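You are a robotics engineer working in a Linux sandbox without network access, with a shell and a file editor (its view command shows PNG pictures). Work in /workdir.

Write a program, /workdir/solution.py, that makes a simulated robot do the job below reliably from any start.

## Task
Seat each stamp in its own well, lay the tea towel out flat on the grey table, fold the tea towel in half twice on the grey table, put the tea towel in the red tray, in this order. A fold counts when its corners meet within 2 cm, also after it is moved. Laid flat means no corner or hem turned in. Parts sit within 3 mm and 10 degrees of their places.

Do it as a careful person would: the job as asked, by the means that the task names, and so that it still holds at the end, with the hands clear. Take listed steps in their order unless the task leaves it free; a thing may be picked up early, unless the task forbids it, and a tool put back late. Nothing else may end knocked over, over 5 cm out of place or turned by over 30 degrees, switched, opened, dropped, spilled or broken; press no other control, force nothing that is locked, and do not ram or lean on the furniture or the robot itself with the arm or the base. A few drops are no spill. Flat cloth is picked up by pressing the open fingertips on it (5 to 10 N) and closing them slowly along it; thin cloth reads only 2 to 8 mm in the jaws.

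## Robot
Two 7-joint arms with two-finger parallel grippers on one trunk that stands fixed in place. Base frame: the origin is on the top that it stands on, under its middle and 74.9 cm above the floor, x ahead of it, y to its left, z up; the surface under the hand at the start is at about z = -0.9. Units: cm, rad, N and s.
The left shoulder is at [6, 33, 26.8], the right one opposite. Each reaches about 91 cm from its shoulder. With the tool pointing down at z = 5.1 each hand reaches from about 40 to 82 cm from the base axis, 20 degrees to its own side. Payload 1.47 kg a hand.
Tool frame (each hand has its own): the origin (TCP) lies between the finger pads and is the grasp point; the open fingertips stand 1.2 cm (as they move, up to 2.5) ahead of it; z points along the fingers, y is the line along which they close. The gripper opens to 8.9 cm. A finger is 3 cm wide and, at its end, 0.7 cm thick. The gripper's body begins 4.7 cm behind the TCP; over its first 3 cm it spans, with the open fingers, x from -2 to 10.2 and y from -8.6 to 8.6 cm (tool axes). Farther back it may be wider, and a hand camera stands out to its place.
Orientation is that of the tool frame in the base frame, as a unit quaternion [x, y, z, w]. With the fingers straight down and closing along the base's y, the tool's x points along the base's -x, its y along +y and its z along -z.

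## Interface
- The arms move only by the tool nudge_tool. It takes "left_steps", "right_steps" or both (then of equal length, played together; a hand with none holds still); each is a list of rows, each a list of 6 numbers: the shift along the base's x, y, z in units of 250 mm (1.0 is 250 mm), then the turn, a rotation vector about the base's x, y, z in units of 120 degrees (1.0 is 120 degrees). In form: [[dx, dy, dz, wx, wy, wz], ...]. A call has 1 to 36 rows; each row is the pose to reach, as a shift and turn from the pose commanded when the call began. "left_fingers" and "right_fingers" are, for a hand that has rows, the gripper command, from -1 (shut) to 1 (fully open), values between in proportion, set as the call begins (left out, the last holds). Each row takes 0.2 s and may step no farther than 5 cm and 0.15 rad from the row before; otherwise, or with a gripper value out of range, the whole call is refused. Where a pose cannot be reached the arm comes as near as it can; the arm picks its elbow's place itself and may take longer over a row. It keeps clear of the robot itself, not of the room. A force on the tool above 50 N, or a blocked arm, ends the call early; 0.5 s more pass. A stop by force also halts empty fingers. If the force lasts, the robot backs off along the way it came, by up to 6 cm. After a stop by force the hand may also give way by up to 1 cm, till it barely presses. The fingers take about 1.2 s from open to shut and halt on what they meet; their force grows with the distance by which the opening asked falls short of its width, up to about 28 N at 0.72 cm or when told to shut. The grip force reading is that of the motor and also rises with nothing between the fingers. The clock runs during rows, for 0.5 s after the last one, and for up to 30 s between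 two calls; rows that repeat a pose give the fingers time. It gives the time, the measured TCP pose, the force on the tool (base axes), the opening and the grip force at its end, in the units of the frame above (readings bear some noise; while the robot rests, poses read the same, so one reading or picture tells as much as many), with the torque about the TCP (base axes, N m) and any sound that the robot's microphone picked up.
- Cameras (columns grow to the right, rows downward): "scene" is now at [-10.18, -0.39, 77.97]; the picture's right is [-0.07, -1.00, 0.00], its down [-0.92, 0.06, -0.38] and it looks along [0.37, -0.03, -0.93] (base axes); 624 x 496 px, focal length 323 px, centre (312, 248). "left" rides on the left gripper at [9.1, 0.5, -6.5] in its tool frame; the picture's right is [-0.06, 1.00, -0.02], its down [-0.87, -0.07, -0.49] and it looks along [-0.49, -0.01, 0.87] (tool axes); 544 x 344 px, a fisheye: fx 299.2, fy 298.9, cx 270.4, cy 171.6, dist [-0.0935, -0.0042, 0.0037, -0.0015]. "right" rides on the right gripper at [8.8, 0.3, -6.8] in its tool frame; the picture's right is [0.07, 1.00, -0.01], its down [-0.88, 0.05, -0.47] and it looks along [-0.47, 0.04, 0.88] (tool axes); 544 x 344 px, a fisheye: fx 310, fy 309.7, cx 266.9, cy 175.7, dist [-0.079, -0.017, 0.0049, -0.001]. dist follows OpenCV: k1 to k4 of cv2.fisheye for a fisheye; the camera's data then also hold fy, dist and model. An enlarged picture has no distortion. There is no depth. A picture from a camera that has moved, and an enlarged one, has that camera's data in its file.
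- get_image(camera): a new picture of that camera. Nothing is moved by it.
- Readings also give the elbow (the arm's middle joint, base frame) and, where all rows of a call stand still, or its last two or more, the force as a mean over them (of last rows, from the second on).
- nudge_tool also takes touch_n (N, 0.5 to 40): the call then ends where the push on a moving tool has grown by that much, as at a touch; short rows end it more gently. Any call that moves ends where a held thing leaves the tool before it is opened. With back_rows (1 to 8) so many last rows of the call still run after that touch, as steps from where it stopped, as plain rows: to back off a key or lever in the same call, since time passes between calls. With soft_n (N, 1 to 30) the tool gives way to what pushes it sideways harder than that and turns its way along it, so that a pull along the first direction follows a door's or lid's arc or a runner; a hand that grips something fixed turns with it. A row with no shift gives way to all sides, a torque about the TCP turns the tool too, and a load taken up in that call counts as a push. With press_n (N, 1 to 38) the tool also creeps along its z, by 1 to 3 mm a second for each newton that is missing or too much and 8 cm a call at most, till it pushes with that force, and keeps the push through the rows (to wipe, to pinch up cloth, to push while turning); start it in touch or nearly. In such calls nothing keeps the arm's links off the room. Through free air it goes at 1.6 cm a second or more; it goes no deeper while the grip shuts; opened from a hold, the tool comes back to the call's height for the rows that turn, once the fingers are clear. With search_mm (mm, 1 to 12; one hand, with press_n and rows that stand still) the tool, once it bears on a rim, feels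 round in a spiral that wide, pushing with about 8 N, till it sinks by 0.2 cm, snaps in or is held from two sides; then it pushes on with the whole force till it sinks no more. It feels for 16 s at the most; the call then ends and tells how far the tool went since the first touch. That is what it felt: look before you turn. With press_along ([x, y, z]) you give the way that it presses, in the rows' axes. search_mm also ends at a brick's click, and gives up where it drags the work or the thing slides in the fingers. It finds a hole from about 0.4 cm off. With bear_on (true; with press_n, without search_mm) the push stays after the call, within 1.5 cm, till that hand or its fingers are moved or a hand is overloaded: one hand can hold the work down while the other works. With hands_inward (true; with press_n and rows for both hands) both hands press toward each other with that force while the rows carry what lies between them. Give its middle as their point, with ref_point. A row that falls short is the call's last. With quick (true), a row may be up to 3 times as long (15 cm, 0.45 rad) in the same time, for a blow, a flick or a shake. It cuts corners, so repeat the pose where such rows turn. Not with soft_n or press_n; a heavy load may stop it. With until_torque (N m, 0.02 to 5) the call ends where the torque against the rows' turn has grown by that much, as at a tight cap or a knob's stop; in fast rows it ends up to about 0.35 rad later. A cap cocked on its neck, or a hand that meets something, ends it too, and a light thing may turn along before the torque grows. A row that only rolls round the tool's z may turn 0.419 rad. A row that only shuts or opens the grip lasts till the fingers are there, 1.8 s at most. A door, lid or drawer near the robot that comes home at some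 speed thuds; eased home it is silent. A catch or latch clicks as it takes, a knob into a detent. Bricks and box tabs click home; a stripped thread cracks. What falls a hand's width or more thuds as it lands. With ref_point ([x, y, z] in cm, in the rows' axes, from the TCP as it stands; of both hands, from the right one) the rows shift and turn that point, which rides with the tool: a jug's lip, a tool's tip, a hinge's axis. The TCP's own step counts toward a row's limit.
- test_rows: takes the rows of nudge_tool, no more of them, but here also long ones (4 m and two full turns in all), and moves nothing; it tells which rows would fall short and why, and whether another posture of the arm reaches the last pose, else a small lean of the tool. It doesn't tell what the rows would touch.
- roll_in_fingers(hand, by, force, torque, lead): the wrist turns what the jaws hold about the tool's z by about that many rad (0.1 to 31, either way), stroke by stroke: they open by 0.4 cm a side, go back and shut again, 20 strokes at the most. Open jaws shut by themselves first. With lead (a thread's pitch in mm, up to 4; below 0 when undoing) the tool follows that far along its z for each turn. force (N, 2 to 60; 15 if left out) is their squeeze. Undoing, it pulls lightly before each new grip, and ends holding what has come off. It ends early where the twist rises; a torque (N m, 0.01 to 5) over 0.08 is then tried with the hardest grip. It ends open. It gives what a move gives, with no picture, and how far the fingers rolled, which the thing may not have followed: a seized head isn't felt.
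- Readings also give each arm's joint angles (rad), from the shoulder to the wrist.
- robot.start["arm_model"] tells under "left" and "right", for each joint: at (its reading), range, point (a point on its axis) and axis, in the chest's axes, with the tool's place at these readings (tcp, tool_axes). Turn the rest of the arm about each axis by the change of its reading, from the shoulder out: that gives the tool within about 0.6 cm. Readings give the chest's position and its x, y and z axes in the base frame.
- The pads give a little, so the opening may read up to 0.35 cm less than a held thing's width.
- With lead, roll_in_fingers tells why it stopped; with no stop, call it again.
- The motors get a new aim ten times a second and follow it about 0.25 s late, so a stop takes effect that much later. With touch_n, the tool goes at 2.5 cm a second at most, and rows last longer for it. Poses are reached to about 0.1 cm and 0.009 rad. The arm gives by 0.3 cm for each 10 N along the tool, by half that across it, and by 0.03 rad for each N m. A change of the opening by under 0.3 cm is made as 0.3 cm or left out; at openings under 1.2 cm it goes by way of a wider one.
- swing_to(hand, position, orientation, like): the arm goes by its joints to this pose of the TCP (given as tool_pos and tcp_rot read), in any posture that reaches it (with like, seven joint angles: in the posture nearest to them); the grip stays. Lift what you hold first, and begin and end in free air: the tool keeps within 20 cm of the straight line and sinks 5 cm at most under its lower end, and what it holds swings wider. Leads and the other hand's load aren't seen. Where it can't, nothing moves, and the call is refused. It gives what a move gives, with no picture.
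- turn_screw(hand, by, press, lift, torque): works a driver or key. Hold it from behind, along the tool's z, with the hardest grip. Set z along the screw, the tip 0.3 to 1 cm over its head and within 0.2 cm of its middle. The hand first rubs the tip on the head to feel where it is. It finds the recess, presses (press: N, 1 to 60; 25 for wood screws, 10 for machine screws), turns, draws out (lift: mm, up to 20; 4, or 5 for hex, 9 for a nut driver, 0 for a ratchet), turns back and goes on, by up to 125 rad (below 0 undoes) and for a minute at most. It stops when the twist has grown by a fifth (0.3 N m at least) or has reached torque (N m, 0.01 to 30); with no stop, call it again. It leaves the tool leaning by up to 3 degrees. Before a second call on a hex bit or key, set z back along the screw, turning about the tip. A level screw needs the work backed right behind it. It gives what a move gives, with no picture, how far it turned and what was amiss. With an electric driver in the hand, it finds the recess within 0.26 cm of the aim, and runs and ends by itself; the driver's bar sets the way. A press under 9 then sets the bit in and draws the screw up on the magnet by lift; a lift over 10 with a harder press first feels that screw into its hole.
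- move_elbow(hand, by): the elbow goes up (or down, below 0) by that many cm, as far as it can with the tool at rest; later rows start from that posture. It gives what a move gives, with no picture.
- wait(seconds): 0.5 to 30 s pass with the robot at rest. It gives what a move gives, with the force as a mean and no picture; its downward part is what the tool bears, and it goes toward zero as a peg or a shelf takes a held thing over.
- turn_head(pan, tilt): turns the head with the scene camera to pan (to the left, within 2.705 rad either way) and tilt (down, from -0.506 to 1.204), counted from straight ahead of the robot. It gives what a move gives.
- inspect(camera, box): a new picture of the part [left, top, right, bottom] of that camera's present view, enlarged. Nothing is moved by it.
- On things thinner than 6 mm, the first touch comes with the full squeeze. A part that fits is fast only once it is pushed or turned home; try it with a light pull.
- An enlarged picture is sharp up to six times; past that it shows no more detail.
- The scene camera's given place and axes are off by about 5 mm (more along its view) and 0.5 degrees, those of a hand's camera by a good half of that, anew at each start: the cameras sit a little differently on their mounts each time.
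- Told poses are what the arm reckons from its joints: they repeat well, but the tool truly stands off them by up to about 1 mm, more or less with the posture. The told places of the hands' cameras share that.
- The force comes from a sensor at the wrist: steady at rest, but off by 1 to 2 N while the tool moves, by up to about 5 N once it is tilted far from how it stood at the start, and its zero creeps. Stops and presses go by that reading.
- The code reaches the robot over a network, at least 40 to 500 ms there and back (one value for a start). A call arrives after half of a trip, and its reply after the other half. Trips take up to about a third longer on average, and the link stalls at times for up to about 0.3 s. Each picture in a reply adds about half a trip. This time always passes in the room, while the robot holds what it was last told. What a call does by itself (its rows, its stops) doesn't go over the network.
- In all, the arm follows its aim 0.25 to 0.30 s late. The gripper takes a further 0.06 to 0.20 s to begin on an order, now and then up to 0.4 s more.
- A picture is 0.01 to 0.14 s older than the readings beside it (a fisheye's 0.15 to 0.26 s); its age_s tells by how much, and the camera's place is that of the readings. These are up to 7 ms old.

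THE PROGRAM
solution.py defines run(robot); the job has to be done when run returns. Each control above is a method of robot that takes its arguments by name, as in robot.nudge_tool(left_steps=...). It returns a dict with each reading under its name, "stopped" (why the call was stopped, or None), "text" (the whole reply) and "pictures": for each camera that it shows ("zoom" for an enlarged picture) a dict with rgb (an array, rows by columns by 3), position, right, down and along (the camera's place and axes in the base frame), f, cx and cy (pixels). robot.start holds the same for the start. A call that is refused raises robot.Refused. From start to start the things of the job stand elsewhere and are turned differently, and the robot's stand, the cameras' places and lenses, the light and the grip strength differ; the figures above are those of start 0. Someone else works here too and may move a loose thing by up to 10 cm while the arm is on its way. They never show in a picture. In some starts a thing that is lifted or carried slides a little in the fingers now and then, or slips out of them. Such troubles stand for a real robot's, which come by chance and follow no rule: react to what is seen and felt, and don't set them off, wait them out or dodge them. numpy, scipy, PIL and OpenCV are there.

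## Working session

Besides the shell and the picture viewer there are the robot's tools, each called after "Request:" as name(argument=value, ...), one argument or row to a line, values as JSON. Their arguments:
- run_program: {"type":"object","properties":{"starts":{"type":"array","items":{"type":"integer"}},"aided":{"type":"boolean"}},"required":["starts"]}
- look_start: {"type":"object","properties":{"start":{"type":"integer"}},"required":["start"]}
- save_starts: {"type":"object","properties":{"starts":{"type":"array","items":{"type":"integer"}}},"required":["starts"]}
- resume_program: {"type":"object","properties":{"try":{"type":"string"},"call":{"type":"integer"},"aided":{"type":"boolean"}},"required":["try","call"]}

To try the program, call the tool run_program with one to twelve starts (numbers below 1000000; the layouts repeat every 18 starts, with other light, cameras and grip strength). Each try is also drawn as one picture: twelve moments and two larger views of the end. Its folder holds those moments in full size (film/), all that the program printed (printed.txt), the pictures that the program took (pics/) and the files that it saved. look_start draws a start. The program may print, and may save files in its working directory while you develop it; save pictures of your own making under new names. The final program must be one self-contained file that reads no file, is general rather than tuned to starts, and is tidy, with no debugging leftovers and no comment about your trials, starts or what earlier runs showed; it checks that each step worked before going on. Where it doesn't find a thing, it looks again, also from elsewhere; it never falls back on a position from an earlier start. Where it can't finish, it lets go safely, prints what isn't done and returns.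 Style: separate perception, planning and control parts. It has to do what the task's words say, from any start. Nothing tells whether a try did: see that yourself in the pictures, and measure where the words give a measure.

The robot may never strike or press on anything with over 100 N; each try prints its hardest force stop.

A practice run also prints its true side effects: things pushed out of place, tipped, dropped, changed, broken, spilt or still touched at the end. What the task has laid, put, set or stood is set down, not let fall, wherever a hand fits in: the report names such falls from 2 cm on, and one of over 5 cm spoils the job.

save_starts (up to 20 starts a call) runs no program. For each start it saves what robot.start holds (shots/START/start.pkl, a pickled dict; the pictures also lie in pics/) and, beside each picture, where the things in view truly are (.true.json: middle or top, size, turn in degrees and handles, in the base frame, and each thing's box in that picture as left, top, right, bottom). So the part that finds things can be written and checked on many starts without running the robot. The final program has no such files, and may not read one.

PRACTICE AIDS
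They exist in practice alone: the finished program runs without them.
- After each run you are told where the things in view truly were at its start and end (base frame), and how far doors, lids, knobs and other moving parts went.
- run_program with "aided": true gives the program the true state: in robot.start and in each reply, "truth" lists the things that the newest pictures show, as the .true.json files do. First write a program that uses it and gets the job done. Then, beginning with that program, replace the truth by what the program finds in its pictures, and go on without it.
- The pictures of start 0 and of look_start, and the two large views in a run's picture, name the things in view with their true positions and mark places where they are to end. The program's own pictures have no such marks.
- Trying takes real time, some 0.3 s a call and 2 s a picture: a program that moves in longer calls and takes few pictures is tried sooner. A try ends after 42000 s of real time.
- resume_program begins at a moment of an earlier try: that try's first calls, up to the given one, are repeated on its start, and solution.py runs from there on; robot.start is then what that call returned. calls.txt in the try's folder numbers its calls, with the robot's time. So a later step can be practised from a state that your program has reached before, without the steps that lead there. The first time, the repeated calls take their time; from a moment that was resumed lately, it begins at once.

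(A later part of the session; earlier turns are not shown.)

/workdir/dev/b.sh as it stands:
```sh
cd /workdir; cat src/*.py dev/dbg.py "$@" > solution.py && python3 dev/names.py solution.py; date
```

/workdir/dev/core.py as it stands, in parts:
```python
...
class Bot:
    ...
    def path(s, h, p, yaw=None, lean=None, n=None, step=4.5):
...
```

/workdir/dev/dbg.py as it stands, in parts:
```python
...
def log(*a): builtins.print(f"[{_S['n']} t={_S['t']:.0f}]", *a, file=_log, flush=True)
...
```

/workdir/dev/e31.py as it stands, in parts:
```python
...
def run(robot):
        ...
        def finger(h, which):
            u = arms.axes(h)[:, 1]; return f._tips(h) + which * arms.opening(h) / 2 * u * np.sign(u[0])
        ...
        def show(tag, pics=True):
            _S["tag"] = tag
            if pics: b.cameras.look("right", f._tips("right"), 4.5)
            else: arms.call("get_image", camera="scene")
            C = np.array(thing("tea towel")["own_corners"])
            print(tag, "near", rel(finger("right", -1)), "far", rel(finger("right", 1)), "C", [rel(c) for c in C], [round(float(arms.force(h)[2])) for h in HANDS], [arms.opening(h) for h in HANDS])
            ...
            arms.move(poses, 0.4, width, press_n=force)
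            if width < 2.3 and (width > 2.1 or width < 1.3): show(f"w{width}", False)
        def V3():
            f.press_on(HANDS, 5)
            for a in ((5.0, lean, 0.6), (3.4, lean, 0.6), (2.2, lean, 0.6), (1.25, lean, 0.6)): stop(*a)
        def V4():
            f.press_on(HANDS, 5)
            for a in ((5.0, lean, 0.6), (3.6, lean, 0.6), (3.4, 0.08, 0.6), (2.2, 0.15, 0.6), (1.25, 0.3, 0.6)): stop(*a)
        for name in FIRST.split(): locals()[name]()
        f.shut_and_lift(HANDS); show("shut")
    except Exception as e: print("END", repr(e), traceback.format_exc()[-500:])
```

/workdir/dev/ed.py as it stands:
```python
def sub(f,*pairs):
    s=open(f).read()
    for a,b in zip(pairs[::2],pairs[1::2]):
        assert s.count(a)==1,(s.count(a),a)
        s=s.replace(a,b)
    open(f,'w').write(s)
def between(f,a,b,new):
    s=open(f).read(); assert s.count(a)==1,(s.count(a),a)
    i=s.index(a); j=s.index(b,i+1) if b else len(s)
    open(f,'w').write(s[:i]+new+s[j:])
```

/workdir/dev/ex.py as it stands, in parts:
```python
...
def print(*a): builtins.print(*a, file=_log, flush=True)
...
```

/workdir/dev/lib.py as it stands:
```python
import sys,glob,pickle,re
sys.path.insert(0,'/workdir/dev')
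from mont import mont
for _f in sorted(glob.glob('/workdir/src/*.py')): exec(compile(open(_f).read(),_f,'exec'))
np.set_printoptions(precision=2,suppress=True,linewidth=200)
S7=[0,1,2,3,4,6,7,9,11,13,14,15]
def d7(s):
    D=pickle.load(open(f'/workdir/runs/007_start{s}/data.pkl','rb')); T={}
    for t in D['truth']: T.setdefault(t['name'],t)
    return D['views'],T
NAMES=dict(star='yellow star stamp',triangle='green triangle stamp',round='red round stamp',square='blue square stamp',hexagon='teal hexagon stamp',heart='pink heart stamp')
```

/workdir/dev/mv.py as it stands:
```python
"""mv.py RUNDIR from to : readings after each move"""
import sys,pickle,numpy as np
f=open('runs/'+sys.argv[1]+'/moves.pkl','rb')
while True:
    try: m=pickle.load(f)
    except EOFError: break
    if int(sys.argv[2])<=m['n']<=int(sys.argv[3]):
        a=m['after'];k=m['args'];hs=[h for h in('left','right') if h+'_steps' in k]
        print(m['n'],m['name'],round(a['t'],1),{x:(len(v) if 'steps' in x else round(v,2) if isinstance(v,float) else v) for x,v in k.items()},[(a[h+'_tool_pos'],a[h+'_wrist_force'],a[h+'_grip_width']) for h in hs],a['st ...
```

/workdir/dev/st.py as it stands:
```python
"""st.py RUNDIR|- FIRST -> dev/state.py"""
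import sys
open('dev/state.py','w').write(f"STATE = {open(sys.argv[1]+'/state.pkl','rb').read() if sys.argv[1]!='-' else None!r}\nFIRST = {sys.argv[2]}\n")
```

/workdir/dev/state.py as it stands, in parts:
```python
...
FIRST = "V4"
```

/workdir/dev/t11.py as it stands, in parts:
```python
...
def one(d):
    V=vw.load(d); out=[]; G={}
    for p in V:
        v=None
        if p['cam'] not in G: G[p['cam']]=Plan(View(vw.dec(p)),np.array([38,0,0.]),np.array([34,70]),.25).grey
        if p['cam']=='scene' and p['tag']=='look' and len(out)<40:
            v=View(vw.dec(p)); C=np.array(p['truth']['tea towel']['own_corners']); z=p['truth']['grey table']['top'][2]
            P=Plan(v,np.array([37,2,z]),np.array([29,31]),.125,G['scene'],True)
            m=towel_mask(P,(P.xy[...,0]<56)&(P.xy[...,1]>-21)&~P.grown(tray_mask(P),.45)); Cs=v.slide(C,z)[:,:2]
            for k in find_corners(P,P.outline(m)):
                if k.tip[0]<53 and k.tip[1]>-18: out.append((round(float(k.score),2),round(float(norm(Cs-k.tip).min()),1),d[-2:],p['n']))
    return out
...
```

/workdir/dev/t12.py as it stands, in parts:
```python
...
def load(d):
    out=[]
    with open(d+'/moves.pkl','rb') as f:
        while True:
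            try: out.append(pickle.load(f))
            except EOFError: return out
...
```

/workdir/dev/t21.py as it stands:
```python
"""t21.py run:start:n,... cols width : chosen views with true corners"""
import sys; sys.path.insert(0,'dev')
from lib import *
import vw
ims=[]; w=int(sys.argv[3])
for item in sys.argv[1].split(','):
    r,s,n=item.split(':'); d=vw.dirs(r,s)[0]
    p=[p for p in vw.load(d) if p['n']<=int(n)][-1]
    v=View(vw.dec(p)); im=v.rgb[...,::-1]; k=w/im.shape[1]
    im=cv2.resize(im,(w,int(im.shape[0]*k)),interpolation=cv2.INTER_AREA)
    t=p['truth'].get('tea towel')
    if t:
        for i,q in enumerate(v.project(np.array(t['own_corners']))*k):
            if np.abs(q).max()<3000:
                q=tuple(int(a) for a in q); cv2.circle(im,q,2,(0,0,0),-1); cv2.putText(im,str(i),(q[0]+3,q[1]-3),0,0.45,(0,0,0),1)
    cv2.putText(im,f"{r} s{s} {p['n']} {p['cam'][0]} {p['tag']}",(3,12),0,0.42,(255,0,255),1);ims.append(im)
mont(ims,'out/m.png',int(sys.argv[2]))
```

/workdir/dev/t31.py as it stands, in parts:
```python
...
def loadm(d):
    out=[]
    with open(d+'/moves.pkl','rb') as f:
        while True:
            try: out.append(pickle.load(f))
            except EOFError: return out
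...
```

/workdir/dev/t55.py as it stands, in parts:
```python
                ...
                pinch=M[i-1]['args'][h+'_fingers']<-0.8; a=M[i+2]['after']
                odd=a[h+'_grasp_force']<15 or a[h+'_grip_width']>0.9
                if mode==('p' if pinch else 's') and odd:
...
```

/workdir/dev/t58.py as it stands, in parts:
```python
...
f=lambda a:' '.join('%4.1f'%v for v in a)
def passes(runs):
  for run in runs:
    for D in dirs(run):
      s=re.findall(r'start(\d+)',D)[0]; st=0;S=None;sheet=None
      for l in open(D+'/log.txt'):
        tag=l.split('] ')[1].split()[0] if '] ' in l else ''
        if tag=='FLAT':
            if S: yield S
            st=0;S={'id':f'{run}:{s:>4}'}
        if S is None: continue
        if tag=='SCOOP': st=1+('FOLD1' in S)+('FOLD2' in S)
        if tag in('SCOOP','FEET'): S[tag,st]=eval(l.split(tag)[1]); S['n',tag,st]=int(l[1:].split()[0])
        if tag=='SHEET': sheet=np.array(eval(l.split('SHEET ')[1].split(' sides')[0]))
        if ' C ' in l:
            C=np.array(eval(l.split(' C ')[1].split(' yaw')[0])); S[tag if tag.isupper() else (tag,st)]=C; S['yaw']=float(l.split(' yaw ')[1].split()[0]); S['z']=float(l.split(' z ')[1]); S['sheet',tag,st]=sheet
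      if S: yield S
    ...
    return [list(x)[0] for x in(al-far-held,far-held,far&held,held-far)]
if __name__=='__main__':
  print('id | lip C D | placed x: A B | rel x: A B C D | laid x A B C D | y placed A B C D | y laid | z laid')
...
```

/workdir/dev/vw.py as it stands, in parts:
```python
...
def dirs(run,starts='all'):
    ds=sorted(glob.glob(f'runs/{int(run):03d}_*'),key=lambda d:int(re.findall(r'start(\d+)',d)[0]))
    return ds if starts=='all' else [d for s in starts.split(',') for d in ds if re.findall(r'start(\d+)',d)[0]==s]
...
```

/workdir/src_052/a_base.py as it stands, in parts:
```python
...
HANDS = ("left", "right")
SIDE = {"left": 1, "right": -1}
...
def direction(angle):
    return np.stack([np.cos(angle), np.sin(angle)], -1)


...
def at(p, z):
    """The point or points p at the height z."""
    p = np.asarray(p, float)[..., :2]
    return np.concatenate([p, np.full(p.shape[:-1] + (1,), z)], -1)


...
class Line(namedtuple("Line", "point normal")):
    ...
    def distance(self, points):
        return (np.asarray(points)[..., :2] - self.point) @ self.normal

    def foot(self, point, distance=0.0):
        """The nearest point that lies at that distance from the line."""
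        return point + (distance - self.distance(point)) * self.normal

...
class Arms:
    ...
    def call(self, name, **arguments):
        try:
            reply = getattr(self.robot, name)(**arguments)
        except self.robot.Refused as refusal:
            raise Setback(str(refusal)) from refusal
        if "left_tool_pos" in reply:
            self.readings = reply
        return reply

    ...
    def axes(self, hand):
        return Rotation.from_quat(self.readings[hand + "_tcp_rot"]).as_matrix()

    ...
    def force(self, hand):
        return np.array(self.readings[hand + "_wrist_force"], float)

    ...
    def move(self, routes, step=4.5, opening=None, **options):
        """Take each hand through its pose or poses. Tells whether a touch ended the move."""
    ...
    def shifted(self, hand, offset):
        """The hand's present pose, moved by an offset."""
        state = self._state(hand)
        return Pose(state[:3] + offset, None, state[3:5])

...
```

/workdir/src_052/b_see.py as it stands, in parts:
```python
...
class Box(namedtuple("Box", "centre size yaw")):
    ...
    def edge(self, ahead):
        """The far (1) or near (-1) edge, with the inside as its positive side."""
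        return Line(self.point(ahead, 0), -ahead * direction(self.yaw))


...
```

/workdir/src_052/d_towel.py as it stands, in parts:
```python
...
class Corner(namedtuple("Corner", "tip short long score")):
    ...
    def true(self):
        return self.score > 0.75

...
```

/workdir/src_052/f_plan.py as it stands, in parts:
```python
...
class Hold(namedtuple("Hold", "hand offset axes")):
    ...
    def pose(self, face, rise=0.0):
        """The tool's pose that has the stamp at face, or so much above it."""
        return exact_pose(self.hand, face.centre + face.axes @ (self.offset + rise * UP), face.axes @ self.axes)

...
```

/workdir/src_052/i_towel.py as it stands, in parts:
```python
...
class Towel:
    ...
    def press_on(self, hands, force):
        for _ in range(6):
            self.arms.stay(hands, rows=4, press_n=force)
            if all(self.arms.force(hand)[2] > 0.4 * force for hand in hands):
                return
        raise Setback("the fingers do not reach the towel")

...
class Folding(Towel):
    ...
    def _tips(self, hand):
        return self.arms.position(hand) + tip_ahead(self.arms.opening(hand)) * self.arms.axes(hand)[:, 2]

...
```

```bash
cd /workdir && python3 dev/mv.py 052_start1021 476 485 | sed 's/{.*}//' | cut -c1-200;  python3 dev/mv.py 055_start1021 1 16 | sed 's/{.*}//' | cut -c1-200; python3 dev/t21.py 52:1021:496,52:1021:1104,52:1035:1150,52:1049:1183,52:1010:1036,41:69:581 3 500
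```

```text
476 nudge_tool 742.4  [([61.33, 5.43, 1.23], [0.3, 0.7, 0.7], 6.88), ([60.2, -8.45, 1.26], [-0.3, 0.6, 0.0], 6.88)] 
477 nudge_tool 743.9  [([60.99, 5.37, 0.44], [0.3, 0.4, 0.7], 6.88), ([59.82, -8.26, 0.35], [-0.4, 0.4, 1.6], 6.92)] 
478 nudge_tool 745.9  [([60.87, 5.28, 0.08], [1.1, 0.7, 3.4], 6.92), ([59.81, -8.25, 0.28], [-0.7, -0.1, 6.8], 6.8)] 
479 nudge_tool 747.8  [([62.66, 4.97, 0.06], [-1.6, 0.7, 7.7], 6.84), ([61.64, -8.26, 0.25], [-2.3, 1.2, 7.4], 6.84)] 
480 nudge_tool 749.4  [([63.25, 4.85, 1.06], [-3.0, -0.7, 19.7], 3.84), ([62.24, -8.08, 1.23], [-4.1, 1.0, 20.2], 3.76)] 
481 nudge_tool 750.8  [([63.61, 4.85, 1.41], [-0.6, -1.2, 16.5], 2.4), ([62.47, -8.23, 1.57], [-3.9, 1.1, 18.1], 2.48)] 
482 nudge_tool 752.2  [([63.49, 4.86, 1.59], [-1.1, -0.9, 14.8], 1.52), ([62.52, -8.24, 1.75], [-3.8, 1.3, 15.9], 1.64)] 
483 nudge_tool 753.8  [([63.47, 4.91, 1.65], [-1.8, -0.5, 11.5], 1.2), ([62.43, -8.27, 1.79], [-2.0, 1.8, 12.5], 1.4)] 
484 nudge_tool 754.8  [([63.47, 4.91, 1.65], [-1.8, -0.5, 11.5], 1.2), ([62.43, -8.27, 1.79], [-1.9, 1.7, 12.4], 1.4)] 
485 nudge_tool 755.9  [([63.4, 5.12, 2.38], [0.3, 0.2, 0.3], 1.12), ([62.23, -8.57, 2.47], [-0.8, 0.7, -0.2], 1.36)] 
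4 nudge_tool 744.2  [([60.97, 5.34, 0.54], [0.6, 0.4, 0.4], 6.88), ([59.84, -8.26, 0.36], [-0.3, 0.5, 1.2], 6.92)] 
5 nudge_tool 746.3  [([60.86, 5.28, 0.05], [0.9, 1.0, 4.8], 6.96), ([59.8, -8.26, 0.32], [0.2, 0.1, 6.1], 6.76)] 
6 nudge_tool 747.8  [([62.02, 5.09, 0.0], [-1.3, 0.5, 6.9], 7.04), ([61.04, -8.17, 0.23], [-2.6, 0.7, 7.4], 6.84)] 
7 nudge_tool 749.2  [([62.6, 4.87, 1.05], [-2.9, 1.1, 20.6], 3.84), ([61.49, -8.03, 1.23], [-4.4, 1.0, 20.1], 3.76)] 
8 nudge_tool 750.6  [([62.75, 4.91, 1.41], [-3.6, 0.8, 18.9], 2.4), ([61.78, -8.11, 1.57], [-4.7, 0.5, 18.7], 2.44)] 
10 nudge_tool 752.6  [([63.0, 5.03, 1.61], [-1.6, -0.5, 9.4], 1.36), ([61.92, -8.31, 1.79], [-1.7, 1.8, 9.4], 1.4)] 
12 nudge_tool 754.1  [([63.18, 5.09, 1.93], [-0.1, -0.5, 8.4], 0.68), ([61.96, -8.44, 2.05], [-2.0, 0.0, 9.1], 0.48)] 
13 nudge_tool 755.2  [([63.18, 5.09, 1.93], [0.1, -0.4, 8.5], 0.68), ([61.96, -8.44, 2.05], [-2.1, 0.0, 9.1], 0.48)] 
14 nudge_tool 756.4  [([62.98, 5.26, 2.76], [0.1, 0.1, 0.5], 0.4), ([61.8, -8.52, 2.96], [-0.5, 0.9, -0.1], 0.44)] 
15 wait 757.5  [] 
```

View /workdir/out/m.png

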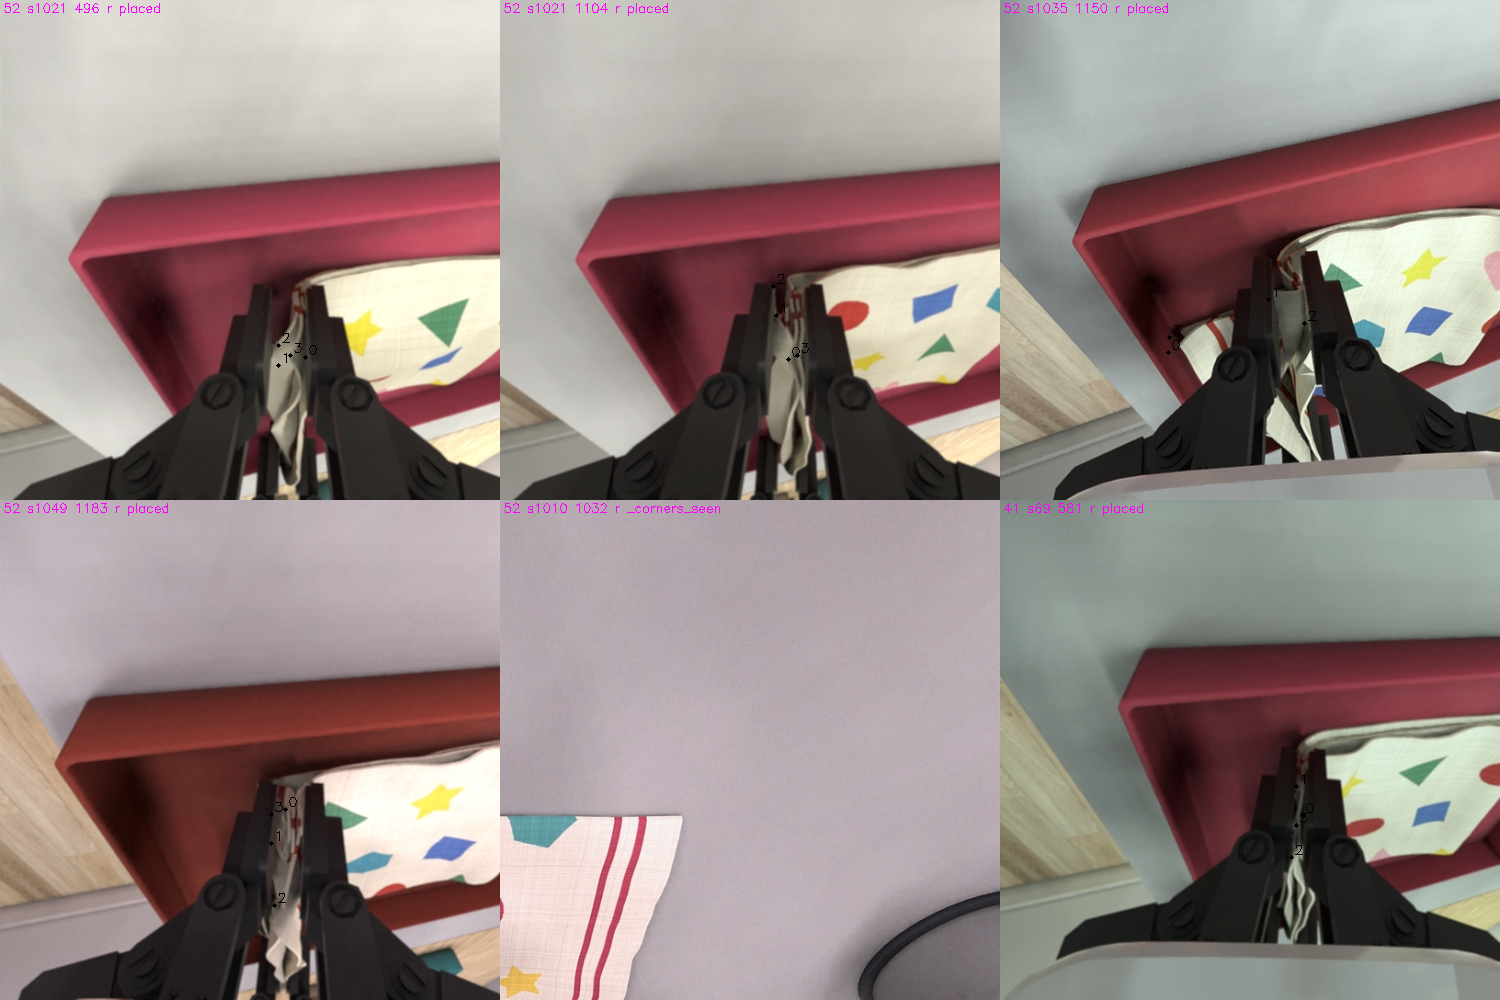

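```bash
cd /workdir && cat > dev/t60.py <<'E'
"""scoops: far fingertip against the TRUE table edge at the last closing step, with the outcome"""
import sys,json,glob,pickle; sys.path.insert(0,'dev')
from t58 import *
from scipy.spatial.transform import Rotation
def table(s):
    for p in glob.glob(f'shots/{s}/pics/*scene*.true.json')+glob.glob(f'shots/{s}/*scene*.true.json'):
        d=json.load(open(p)); d=d if isinstance(d,list) else d.get('things',d)
        for t in d:
            if t['name']=='grey table': return t
def moves(D):
    M={}
    with open(D+'/moves.pkl','rb') as fh:
        while True:
            try: m=pickle.load(fh); M[m['n']]=m
            except EOFError: return M
if __name__=='__main__':
  R=[]
  for S in passes(sys.argv[2:]):
    st=int(sys.argv[1])
    if ('placed',st) not in S: continue
    run,s=S['id'].replace(' ','').split(':'); t=table(s); M=moves(dirs(run,s)[0])
    a=np.radians(t['turn']+90 if 'turn' in t else t['turn_deg']+90); nn=np.array([np.cos(a),np.sin(a)]); e=np.array(t['top'][:2])@nn+min(t['size'][:2])/2
    out=[]
    for k in(5,3):
      m=M[S['n','SCOOP',st]-k]['after']
      for h in('left','right'):
        A=Rotation.from_quat(m[h+'_tcp_rot']).as_matrix(); u=A[:,1]*np.sign(A[0,1]); p=np.array(m[h+'_tool_pos'])+2.55*A[:,2]+m[h+'_grip_width']/2*u
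        out+=[p[:2]@nn-e,p[2]-t['top'][2]]
    lip=np.sort(S['placed',st][:,2]-S['FEET',st][1][1][2])[0 if st==3 else 2:]
    R.append((out[6],f"{S['id']} lean {abs(np.arcsin(u[2])):.2f} w3.5 {f(out[:4])} | w1.25 {f(out[4:])} | {[h[2] for h in S['SCOOP',st]]} lip {f(lip)}"))
  for r in sorted(R): print(r[1])
E
ls shots/1021 shots/1021/pics; python3 - <<'E'
import sys; sys.path.insert(0,'dev')
from t60 import *
print(table(1021))
E
python3 dev/t60.py 3 041 052
```

```text
shots/1021:
pics
start.pkl

shots/1021/pics:
000_left.json
000_left.png
000_left.true.json
000_right.json
000_right.png
000_right.true.json
000_scene.json
000_scene.png
000_scene.true.json
{'name': 'grey table', 'top': [21.9, -3.3, -0.7], 'size': [128.0, 78.0], 'yaw': -95.0}Traceback (most recent call last):
  File "/workdir/dev/t60.py", line 22, in <module>
    a=np.radians(t['turn']+90 if 'turn' in t else t['turn_deg']+90); nn=np.array([np.cos(a),np.sin(a)]); e=np.array(t['top'][:2])@nn+min(t['size'][:2])/2
                                 ^^^^^^^^^^^
TypeError: argument of type 'NoneType' is not iterable
```

```bash
cd /workdir && python3 - <<'E'
import sys; sys.path.insert(0,'dev')
from ed import *
sub('dev/t60.py',"a=np.radians(t['turn']+90 if 'turn' in t else t['turn_deg']+90)","if not t: continue\n    a=np.radians(t['yaw']+90)")
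E
python3 dev/t60.py 3 041 052; python3 dev/t60.py 1 041 052 | cut -c1-140; ls shots | tr '\n' ' ' | cut -c1-100
```

```text
052:1035 lean 0.53 w3.5  1.8 -2.0  1.8 -1.8 | w1.25  1.5 -0.6  1.6 -0.5 | [0.47, 1.2] lip -1.5 -0.4  1.6  2.8
052:1035 lean 0.53 w3.5  1.7 -1.8  1.8 -1.9 | w1.25  1.5 -0.5  1.7 -0.5 | [0.39, 0.65] lip  1.1  1.3  2.9  3.3
052:1021 lean 0.37 w3.5  2.3 -1.3  2.4 -1.2 | w1.25  1.6 -0.4  1.7 -0.3 | [1.2, 1.24] lip -0.8  0.4  2.9  2.9
052:1012 lean 0.36 w3.5  2.2 -1.3  2.5 -1.1 | w1.25  1.4 -0.4  1.7 -0.2 | [0.72, 0.44] lip  1.3  1.9  2.6  3.0
052:1049 lean 0.53 w3.5  1.9 -2.0  1.9 -2.0 | w1.25  1.7 -0.6  1.7 -0.7 | [0.41, 1.04] lip -0.3  0.8  1.8  4.4
052:1049 lean 0.52 w3.5  1.9 -2.0  1.9 -2.0 | w1.25  1.8 -0.7  1.7 -0.6 | [0.41, 0.67] lip  2.4  2.8  3.1  3.9
052:1059 lean 0.52 w3.5  1.9 -1.8  1.9 -1.9 | w1.25  1.7 -0.4  1.7 -0.5 | [0.43, 0.51] lip  2.3  3.3  3.8  3.9
052:1056 lean 0.51 w3.5  2.1 -2.0  2.1 -1.8 | w1.25  2.2 -0.7  1.7 -0.3 | [0.49, 0.49] lip  3.0  3.1  3.1  3.5
052:1021 lean 0.36 w3.5  2.4 -1.3  2.4 -1.1 | w1.25  1.6 -0.3  1.8 -0.2 | [1.12, 1.36] lip -1.5  2.4  2.9  3.0
052:1011 lean 0.53 w3.5  2.0 -2.1  2.0 -2.0 | w1.25  1.7 -0.6  1.8 -0.6 | [0.35, 0.59] lip  2.6  2.9  3.1  4.0
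052:1056 lean 0.52 w3.5  2.2 -1.9  2.1 -1.8 | w1.25  1.6 -0.6  1.8 -0.5 | [0.43, 0.61] lip  2.2  2.3  2.9  3.4
052:1010 lean 0.37 w3.5  2.7 -1.3  2.5 -1.0 | w1.25  1.7 -0.3  1.8 -0.0 | [1.07, 0.47] lip -0.1  2.0  2.2  2.8
052:1002 lean 0.51 w3.5  2.1 -1.9  2.1 -1.8 | w1.25  2.0 -0.5  1.9 -0.4 | [0.35, 0.45] lip  2.0  2.0  3.4  3.5
052:1014 lean 0.45 w3.5  2.2 -1.7  2.1 -1.7 | w1.25  1.7 -0.5  1.4 -0.4 | [0.19, 0.19] lip  2.2  2.8
052:1059 lean 0.45 w3.5  2.3 -1.7  2.3 -1.7 | w1.25  1.5 -0.5  1.4 -0.5 | [0.2, 0.2] lip  1.9  2.1
052:1011 lean 0.45 w3.5  2.1 -1.8  2.3 -1.8 | w1.25  1.4 -0.6  1.5 -0.6 | [0.2, 0.2] lip  1.8  2.3
052:1002 lean 0.45 w3.5  2.4 -1.7  2.3 -1.8 | w1.25  1.6 -0.5  1.5 -0.6 | [0.2, 0.2] lip  1.8  2.1
052:1049 lean 0.45 w3.5  2.2 -1.8  2.3 -1.9 | w1.25  1.4 -0.6  1.5 -0.7 | [0.2, 0.2] lip  1.9  2.4
052:1035 lean 0.45 w3.5  2.1 -1.7  2.3 -1.7 | w1.25  1.4 -0.5  1.5 -0.5 | [0.21, 0.21] lip  1.9  2.0
052:1056 lean 0.45 w3.5  2.5 -1.7  2.4 -1.7 | w1.25  1.8 -0.6  1.6 -0.5 | [0.2, 0.2] lip  1.7  1.9
052:1056 lean 0.46 w3.5  2.4 -1.7  2.3 -1.7 | w1.25  2.0 -0.7  1.6 -0.6 | [0.2, 0.2] lip  2.0  2.5
052:1035 lean 0.45 w3.5  2.0 -1.7  2.3 -1.7 | w1.25  1.4 -0.5  1.6 -0.6 | [1.04, 0.23] lip  1.8  2.1
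052:1011 lean 0.46 w3.5  2.2 -1.7  2.3 -1.8 | w1.25  1.5 -0.6  1.6 -0.6 | [0.23, 0.2] lip  1.7  1.9
052:1021 lean 0.44 w3.5  2.3 -1.7  2.5 -1.7 | w1.25  1.5 -0.6  1.6 -0.5 | [0.28, 0.2] lip  0.1  1.9
052:1021 lean 0.44 w3.5  2.2 -1.7  2.5 -1.7 | w1.25  1.5 -0.6  1.6 -0.5 | [0.2, 0.2] lip  2.0  2.5
052:1049 lean 0.45 w3.5  2.2 -1.8  2.4 -1.9 | w1.25  1.5 -0.6  1.6 -0.7 | [0.23, 0.23] lip  0.1  2.0
052:1010 lean 0.40 w3.5  2.4 -1.5  2.6 -1.4 | w1.25  1.5 -0.5  1.6 -0.3 | [0.2, 0.2] lip  1.7  1.8
052:1010 lean 0.40 w3.5  2.4 -1.5  2.6 -1.3 | w1.25  1.6 -0.4  1.7 -0.4 | [0.2, 0.2] lip  1.6  1.6
052:1012 lean 0.45 w3.5  2.0 -1.8  2.4 -1.7 | w1.25  1.5 -0.6  1.8 -0.5 | [0.2, 0.2] lip  1.8  1.9
052:1096 lean 0.45 w3.5  2.3 -1.8  2.4 -1.7 | w1.25  1.6 -0.6  2.0 -0.6 | [0.24, 0.24] lip  1.6  1.9
052:1012 lean 0.44 w3.5  2.0 -1.7  2.4 -1.7 | w1.25  1.3 -0.6  2.0 -0.6 | [0.33, 0.23] lip  2.0  2.0
0 1 10 1000 1001 1002 1003 1004 1005 1006 1007 1008 1009 1010 1011 1012 1013 1014 1015 1016 1017 101
```

```bash
cd /workdir; python3 - <<'E'
import sys; sys.path.insert(0,'dev')
from ed import *
sub('dev/e31.py','''        for name in FIRST''','''        def wig(width, inside, twists):
            poses = {}
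            for h in HANDS:
                near = finger(h, -1); near = at(edge.foot(near[:2], inside), near[2])
                poses[h] = [scoop.pose(h, near + width / 2 * at(np.cos(lean) * direction(yaw + a * SIDE[h]), -np.sin(lean)), yaw + a * SIDE[h], lean, width) for a in twists]
            arms.move(poses, 0.6, width, press_n=6)
            if width in (3.0, 2.2, 1.25): show(f"w{width}", False)
        def V6(twists=(0.1, -0.1, 0.0)):
            f.press_on(HANDS, 5); wig(5.0, 0.6, [0])
            for w in (3.8, 3.4, 3.0, 2.6, 2.2, 1.7, 1.25): wig(w, 0.6, twists)
        def V7(): V6([0.0])
        for name in FIRST''')
E
python3 dev/st.py runs/052_start1021 '"V6"'; sh dev/b.sh dev/full.py dev/state.py dev/e31.py
```

```text
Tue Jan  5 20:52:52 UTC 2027
```

Request:
resume_program(
  try="052_start1021",
  call=476,
  aided=true,
)

```text
start 1021: the program ran to its end; ended at 764 s after 21 calls; force stops 0; side effects: gift tray was pushed out of place; tea towel is still touched; picture: runs/058_start1021/film.png
truly, at the start (base frame, cm): yellow star stamp middle [49.1, -45.7, 1.8], turned 59.0 degrees; green triangle stamp middle [54.8, -34.2, 1.3], turned 81.0 degrees; red round stamp middle [42.9, -51.0, 1.7], turned -143.0 degrees; blue square stamp middle [47.1, -37.9, 1.8], turned 73.0 degrees; teal hexagon stamp middle [44.0, -32.1, 1.8], turned 153.0 degrees; pink heart stamp middle [42.3, -38.6, 1.8], turned 48.0 degrees; tea towel middle [35.1, -4.3, 1.5], its own corners [[21.5, -7.3, -0.6], [34.2, -10.3, -0.6], [43.0, 4.0, -0.6], [28.8, -4.9, 4.6]], 20% lying open; grey table top [21.9, -3.3, -0.7], turned -95.0 degrees; red tray top [45.7, 23.0, -0.3], turned -87.0 degrees; wooden stamp holder middle [30.3, -40.1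, 0.6], turned 90.0 degrees; grey project board middle [37.4, -40.1, -0.2], turned 90.0 degrees; red tray middle [45.7, 23.0, 0.9], turned 93.0 degrees
truly, at the end (base frame, cm): blue square stamp middle [32.0, -45.3, 2.5], turned 92.0 degrees; tea towel middle [54.6, -0.7, 0.0], its own corners [[61.7, -9.1, 3.7], [61.2, -8.3, 1.4], [61.6, -9.0, 2.8], [61.9, -8.8, 3.6]], 22% lying open; grey table top [21.9, -3.3, -0.7], turned -95.0 degrees; red tray top [40.7, 24.0, -0.3], turned -95.0 degrees; red tray middle [40.7, 24.0, 0.9], turned 85.0 degrees; grey project board middle [36.1, -39.7, -0.2], turned 92.0 degrees
w3.0 near [-0.6, 0.4] far [2.3, -0.7] C [[2.2, 1.7], [2.5, 0.3], [2.5, 1.0], [2.6, 1.1]] [6, 6] [3.04, 3.08]
w2.2 near [-0.5, 0.4] far [1.4, -0.4] C [[1.5, 2.6], [1.4, 0.5], [2.0, 1.6], [2.1, 1.8]] [6, 8] [2.2, 2.08]
w1.25 near [-0.6, 0.4] far [0.7, -0.1] C [[0.5, 3.1], [0.7, 0.6], [1.4, 1.9], [1.2, 2.8]] [4, 6] [1.44, 1.4]
shut near [-0.4, 1.7] far [0.0, 1.5] C [[0.8, 4.4], [0.2, 2.1], [0.7, 3.5], [1.0, 4.3]] [1, 0] [0.44, 0.44]
```

```bash
cd /workdir && python3 - <<'E'
import sys; sys.path.insert(0,'dev')
from ed import *
sub('dev/e31.py','''        for name in FIRST''','''        def V5():
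            f.press_on(HANDS, 5)
            for width, gap in ((6.0, 0.9), (4.4, 0.4), (3.3, 0.3), (2.2, 0.25), (1.25, 0.1)):
                inside = width / 2 * np.cos(lean) - gap - 0.65
                arms.move({hand: arms.shifted(hand, at((inside - edge.distance(f._tips(hand))) * edge.normal, 0)) for hand in HANDS}, 0.4, width, press_n=5)
                if width < 5: show(f"w{width}", False); print([arms.force(h) for h in HANDS])
        for name in FIRST''')
E
python3 dev/st.py runs/052_start1021 '"V5"'; sh dev/b.sh dev/full.py dev/state.py dev/e31.py
```

```text
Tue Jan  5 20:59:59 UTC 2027
```

Request:
resume_program(
  try="052_start1021",
  call=476,
  aided=true,
)

```text
start 1021: the program ran to its end; ended at 759 s after 19 calls; force stops 0; side effects: gift tray was pushed out of place; tea towel is still touched; picture: runs/059_start1021/film.png
truly, at the start (base frame, cm): yellow star stamp middle [49.1, -45.7, 1.8], turned 59.0 degrees; green triangle stamp middle [54.8, -34.2, 1.3], turned 81.0 degrees; red round stamp middle [42.9, -51.0, 1.7], turned -143.0 degrees; blue square stamp middle [47.1, -37.9, 1.8], turned 73.0 degrees; teal hexagon stamp middle [44.0, -32.1, 1.8], turned 153.0 degrees; pink heart stamp middle [42.3, -38.6, 1.8], turned 48.0 degrees; tea towel middle [35.1, -4.3, 1.5], its own corners [[21.5, -7.3, -0.6], [34.2, -10.3, -0.6], [43.0, 4.0, -0.6], [28.8, -4.9, 4.6]], 20% lying open; grey table top [21.9, -3.3, -0.7], turned -95.0 degrees; red tray top [45.7, 23.0, -0.3], turned -87.0 degrees; wooden stamp holder middle [30.3, -40.1, 0.6], turned 90.0 degrees; grey project board middle [37.4, -40.1, -0.2], turned 90.0 degrees; red tray middle [45.7, 23.0, 0.9], turned 93.0 degrees
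truly, at the end (base frame, cm): blue square stamp middle [32.0, -45.3, 2.5], turned 92.0 degrees; tea towel middle [55.1, -0.6, 0.1], its own corners [[62.0, -9.1, 3.3], [62.0, -9.4, 2.5], [62.0, -9.7, 2.8], [62.2, -9.3, 3.3]], 22% lying open; grey table top [21.9, -3.3, -0.7], turned -95.0 degrees; red tray top [40.7, 24.0, -0.3], turned -95.0 degrees; red tray middle [40.7, 24.0, 0.9], turned 85.0 degrees; grey project board middle [36.1, -39.7, -0.2], turned 92.0 degrees
w4.4 near [-3.2, 0.4] far [1.2, -1.3] C [[-0.1, 1.4], [0.4, 0.1], [0.1, 0.3], [0.1, 0.8]] [14, 15] [4.68, 4.68]
[array([-2.4,  0.7, 14.2]), array([-3.8,  0.5, 15.3])]
w3.3 near [-2.2, 0.3] far [1.1, -0.9] C [[0.8, 1.4], [1.3, 0.2], [1.0, 0.3], [1.1, 0.8]] [15, 16] [3.52, 3.52]
[array([-2.8,  1.1, 14.9]), array([-4.1,  1.3, 15.9])]
w2.2 near [-1.1, 0.4] far [1.1, -0.5] C [[1.3, 2.3], [1.6, 1.2], [1.4, 1.1], [1.6, 2.0]] [12, 13] [2.24, 2.32]
[array([-2.5,  0.2, 12.5]), array([-3.3,  1.2, 13. ])]
w1.25 near [-0.4, 0.4] far [1.0, -0.2] C [[1.4, 2.8], [1.5, 1.5], [1.6, 2.0], [1.8, 2.7]] [13, 12] [1.4, 1.52]
[array([-2.4,  0.7, 12.6]), array([-3.2,  1. , 11.7])]
shut near [-0.0, 1.2] far [0.4, 1.1] C [[1.1, 4.0], [1.1, 3.2], [1.2, 3.5], [1.3, 4.0]] [0, 0] [0.4, 0.52]
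```

```bash
cd /workdir; cat > dev/t61.py <<'E'
"""sightings of the near corners in fold N: seen-expected, true-seen (bottom layers), and how the corner moved till landing"""
import sys; sys.path.insert(0,'dev')
from t58 import *
st=int(sys.argv[1])
for S in passes(sys.argv[2:]):
    if ('laid',st) not in S: continue
    run,s=S['id'].replace(' ','').split(':'); L=[l for l in open(dirs(run,s)[0]+'/log.txt') if 'SEEN -1' in l and S['n','SCOOP',st]<int(l[1:].split()[0])<S['n','FEET',st]]
    r=eval(L[0].split('SEEN -1 ')[1]); low=np.argsort(S['scooped',st][:,0])[:2]; low=low[np.argsort(-S['scooped',st][low,1])]
    print(S['id'],L[0][1:].split()[0],*[f"| s-e {f(a)} t-s "+','.join(f(c) for c in b) for a,b in r],'| moved',f((S['placed',st]-S['scooped',st])[low,:2].ravel()))
E
python3 dev/t61.py 2 041 052;  python3 dev/t61.py 1 041 052
```

```text
041:  25 424 | s-e  0.3 -0.2 t-s -0.1  0.0, 1.1 -0.2 | s-e  0.5 -0.5 t-s  | moved  0.0  0.1 -0.2 -0.2
041:  29 427 | s-e  1.1  0.6 t-s -0.6 -0.7, 0.1 -0.5 | s-e  0.7 -0.1 t-s  | moved  0.1  0.1  0.1  0.1
041:  41 412 | s-e -0.1 -1.0 t-s  0.2 -0.5, 0.5  0.1 | s-e  0.8 -0.8 t-s  | moved -0.1  0.0  0.1 -0.1
041:  47 417 | s-e -1.0 -0.1 t-s  0.4 -0.5, 1.2 -0.5 | s-e  0.3 -0.5 t-s  | moved  0.2  0.0  0.2  0.0
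041:  64 439 | s-e -0.1 -0.2 t-s -0.0 -0.1, 0.7 -0.2 | s-e  0.7 -0.2 t-s  | moved -0.1  0.1 -0.1  0.0
041:  65 465 | s-e -0.9  0.3 t-s  1.6 -0.5, 1.6 -0.6 | s-e  0.9 -0.1 t-s  | moved -0.6 -0.1 -0.6 -0.1
041:  66 421 | s-e -0.3 -0.2 t-s  0.3 -0.4, 1.0 -0.5 | s-e  0.3 -0.4 t-s  | moved -0.4  0.1 -0.3  0.0
041:  67 427 | s-e -0.6 -0.5 t-s  0.3  0.3, 0.3  0.0 | s-e  0.1 -0.2 t-s  | moved  0.0  0.0  0.0  0.1
041:  69 485 | s-e -1.2 -0.6 t-s  0.9 -0.2, 1.0 -0.3 | s-e  0.4 -1.1 t-s  | moved -0.3 -0.1 -0.5 -0.3
041:  70 425 | s-e  0.1 -0.6 t-s -0.2 -0.2, 0.4 -0.4 | s-e  1.0 -0.8 t-s  | moved  0.0  0.1 -0.1  0.1
041:  71 438 | s-e -0.3  0.3 t-s  0.7 -0.1, 0.9 -0.3 | s-e  0.8  0.1 t-s  | moved  0.3  0.1  0.2  0.1
052:1002 429 | s-e  0.2  0.3 t-s -0.1 -0.2, 1.0 -0.4 | s-e  0.8  0.1 t-s  | moved  0.1  0.0 -0.1 -0.1
052:1010 1032 | s-e -0.6 -0.0 t-s  0.8 -0.5,-0.0 -0.3 | s-e  0.0 -0.7 t-s  | moved -0.3 -0.1 -0.3  0.0
052:1011 858 | s-e -0.0  0.2 t-s  0.3 -1.3, 0.7 -0.4 | s-e  0.0 -0.3 t-s  | moved -0.8 -0.1 -0.8  0.0
052:1012 737 | s-e -0.6  0.4 t-s  0.4 -0.2, 0.5 -0.2 | s-e  0.3 -0.1 t-s  | moved -0.5 -0.1 -0.4 -0.2
052:1014 542 | s-e  0.6 -0.1 t-s -0.3 -0.1, 0.6 -0.0 | s-e  0.7  0.2 t-s  | moved -0.2  0.1 -0.5 -0.1
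052:1021 400 | s-e -0.3  1.1 t-s  0.6 -0.3, 0.8 -0.3 | s-e  0.2  0.3 t-s  | moved -0.3  0.1 -0.3  0.1
052:1021 998 | s-e -0.2 -0.0 t-s  0.5 -0.8, 0.4 -0.2 | s-e  0.5 -0.1 t-s  | moved  0.0  0.3 -0.3  0.4
052:1035 660 | s-e -1.0 -0.4 t-s  1.7  0.2, 1.6  0.1 | s-e  0.4 -0.2 t-s  | moved  0.1 -0.1 -0.1  0.0
052:1035 1055 | s-e -0.3 -0.2 t-s  1.0 -0.0, 0.7  0.1 | s-e  0.5 -0.1 t-s  | moved -0.7 -0.1 -0.6 -0.1
052:1049 398 | s-e  0.8 -0.4 t-s  0.2 -0.1, 0.5  0.1 | s-e  1.1 -0.4 t-s  | moved -0.3  0.0 -0.3 -0.1
052:1049 1064 | s-e -0.0 -1.2 t-s  0.5  0.2, 0.7  0.2 | s-e  0.8 -1.1 t-s  | moved  0.3  0.1  0.4  0.1
052:1056 435 | s-e -0.4  0.1 t-s  1.1 -0.4, 1.4 -0.6 | s-e  0.7  0.1 t-s  | moved -1.0  0.5 -1.1  0.5
052:1056 966 | s-e  0.0  0.6 t-s -0.2 -0.3, 0.8 -1.0 | s-e -0.0 -0.1 t-s  | moved -0.6  0.3 -0.7  0.2
052:1059 749 | s-e -0.7 -0.7 t-s  0.7 -0.1, 1.1 -0.9 | s-e  0.1  0.0 t-s  | moved -0.3  0.0 -0.3  0.1
052:1096 484 | s-e  0.6 -0.9 t-s  0.6 -0.2,-0.3 -0.4 | s-e  0.9 -0.9 t-s  | moved  0.4  0.0  0.3  0.1
041:  25 348 | s-e -0.8  0.5 t-s  0.3 -0.4 | s-e -0.7 -0.3 t-s -0.0  0.3 | moved -1.3 -0.4 -0.2  0.0
041:  29 353 | s-e -0.9 -0.1 t-s  0.8  0.1 | s-e -0.1 -0.3 t-s -0.1  0.3 | moved -0.9 -0.2 -0.1  0.2
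041:  41 336 | s-e -0.1  0.5 t-s  0.3 -0.6 | s-e -0.4  0.5 t-s  0.3  0.3 | moved -0.8 -0.4 -0.1  0.0
041:  47 343 | s-e  0.4 -0.0 t-s  0.5 -0.1 | s-e -0.4 -0.1 t-s  0.1  0.2 | moved -0.1 -0.1 -0.3  0.1
041:  64 362 | s-e -0.2  0.8 t-s  0.7 -0.8 | s-e  0.2  0.2 t-s -0.0  0.1 | moved -0.5 -0.3 -0.1  0.0
041:  65 389 | s-e -0.3 -0.0 t-s  0.4 -0.3 | s-e -0.2  0.0 t-s  0.2  0.5 | moved -0.9  0.0 -0.4  0.2
041:  66 346 | s-e -0.6 -0.2 t-s  0.2 -0.3 | s-e -0.0  0.2 t-s  0.1  0.0 | moved -0.3 -0.1 -0.6  0.1
041:  67 353 | s-e  0.2  0.2 t-s  0.2 -0.5 | s-e  0.1  0.4 t-s -0.1  0.1 | moved -0.3 -0.1 -0.3  0.2
041:  69 408 | s-e -1.5  0.2 t-s  1.1 -0.5 | s-e -0.2 -0.1 t-s -0.2  0.3 | moved -0.5 -0.3 -0.4  0.2
041:  70 350 | s-e -1.4  0.0 t-s  0.7 -0.4 | s-e -0.3 -0.1 t-s -0.1  0.1 | moved -0.7 -0.3 -0.3  0.1
041:  71 363 | s-e -0.6  1.0 t-s  0.6 -0.8 | s-e -0.9  0.3 t-s  0.1  0.2 | moved -0.9 -0.1  0.0  0.1
052:1002 354 | s-e  0.1  0.3 t-s  0.2 -0.0 | s-e -0.3 -0.6 t-s  0.1  0.1 | moved -0.1 -0.1 -0.4  0.0
052:1010 549 | s-e -0.1  0.3 t-s -0.0 -0.5 | s-e -1.0  0.2 t-s -0.2  0.0 | moved -0.4 -0.1 -1.0  0.1
052:1010 957 | s-e  0.2 -0.2 t-s -0.3 -0.4 | s-e -0.7 -0.9 t-s  0.4  0.0 | moved -0.1 -0.3 -0.8  0.1
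052:1011 333 | s-e  0.2  0.4 t-s -0.1 -0.6 | s-e -0.4  0.2 t-s  0.1  0.2 | moved -0.9  0.2 -0.2  0.4
052:1011 781 | s-e  0.2 -0.4 t-s -0.2 -0.1 | s-e -1.2  0.4 t-s  0.2  0.3 | moved -0.1 -0.5 -1.9  0.3
052:1012 358 | s-e -0.4  0.7 t-s -0.0 -0.6 | s-e -0.5  0.0 t-s -0.1  0.4 | moved -1.4  0.1 -0.4  0.2
052:1012 660 | s-e  0.5  0.6 t-s  0.2  0.1 | s-e  0.1 -0.6 t-s  0.1  0.4 | moved -0.3  0.1 -0.8  0.4
052:1014 469 | s-e -0.5  0.4 t-s  0.6 -0.4 | s-e  0.1  0.0 t-s  0.1  0.0 | moved -0.5  0.1 -0.3  0.2
052:1021 324 | s-e -0.7  0.9 t-s  1.2 -0.4 | s-e -0.5  0.1 t-s  0.1  0.4 | moved -1.2  0.1 -0.5  0.6
052:1021 925 | s-e -0.8  0.6 t-s  0.6 -0.3 | s-e -0.7 -0.4 t-s  1.0  0.4 | moved -1.0 -0.2 -0.7  0.0
052:1035 586 | s-e -1.4  0.5 t-s  0.3 -1.3 | s-e -0.1 -0.0 t-s -0.0  0.6 | moved  0.0 -0.7 -0.5  0.1
052:1035 980 | s-e -0.2  0.5 t-s  0.2 -0.9 | s-e -0.4 -0.1 t-s  0.2  0.3 | moved -0.8 -0.6 -0.8  0.2
052:1049 326 | s-e -1.0  0.4 t-s  0.5 -0.8 | s-e -0.3  0.1 t-s  0.4  0.3 | moved -1.4 -0.1 -0.4  0.3
052:1049 985 | s-e -1.0  0.2 t-s  0.0 -0.9 | s-e -0.6 -0.4 t-s  0.5  0.4 | moved -1.4 -0.5 -0.1  0.1
052:1056 358 | s-e -0.3  0.2 t-s  0.3 -0.3 | s-e -0.2  0.1 t-s  0.4  0.5 | moved -1.2  0.0 -0.9  0.4
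052:1056 887 | s-e -0.5 -0.5 t-s  0.4 -0.3 | s-e -0.3 -0.4 t-s  0.3  0.2 | moved -0.6 -0.7 -1.5 -0.2
052:1059 673 | s-e -1.9  0.1 t-s  0.5 -0.6 | s-e -0.6 -0.2 t-s  0.4  0.4 | moved -1.7  0.4  0.0  0.8
052:1096 406 | s-e -0.6  0.7 t-s  0.3 -0.4 | s-e -1.2  0.3 t-s  0.4  0.5 | moved -0.8  0.1 -0.1  0.4
```

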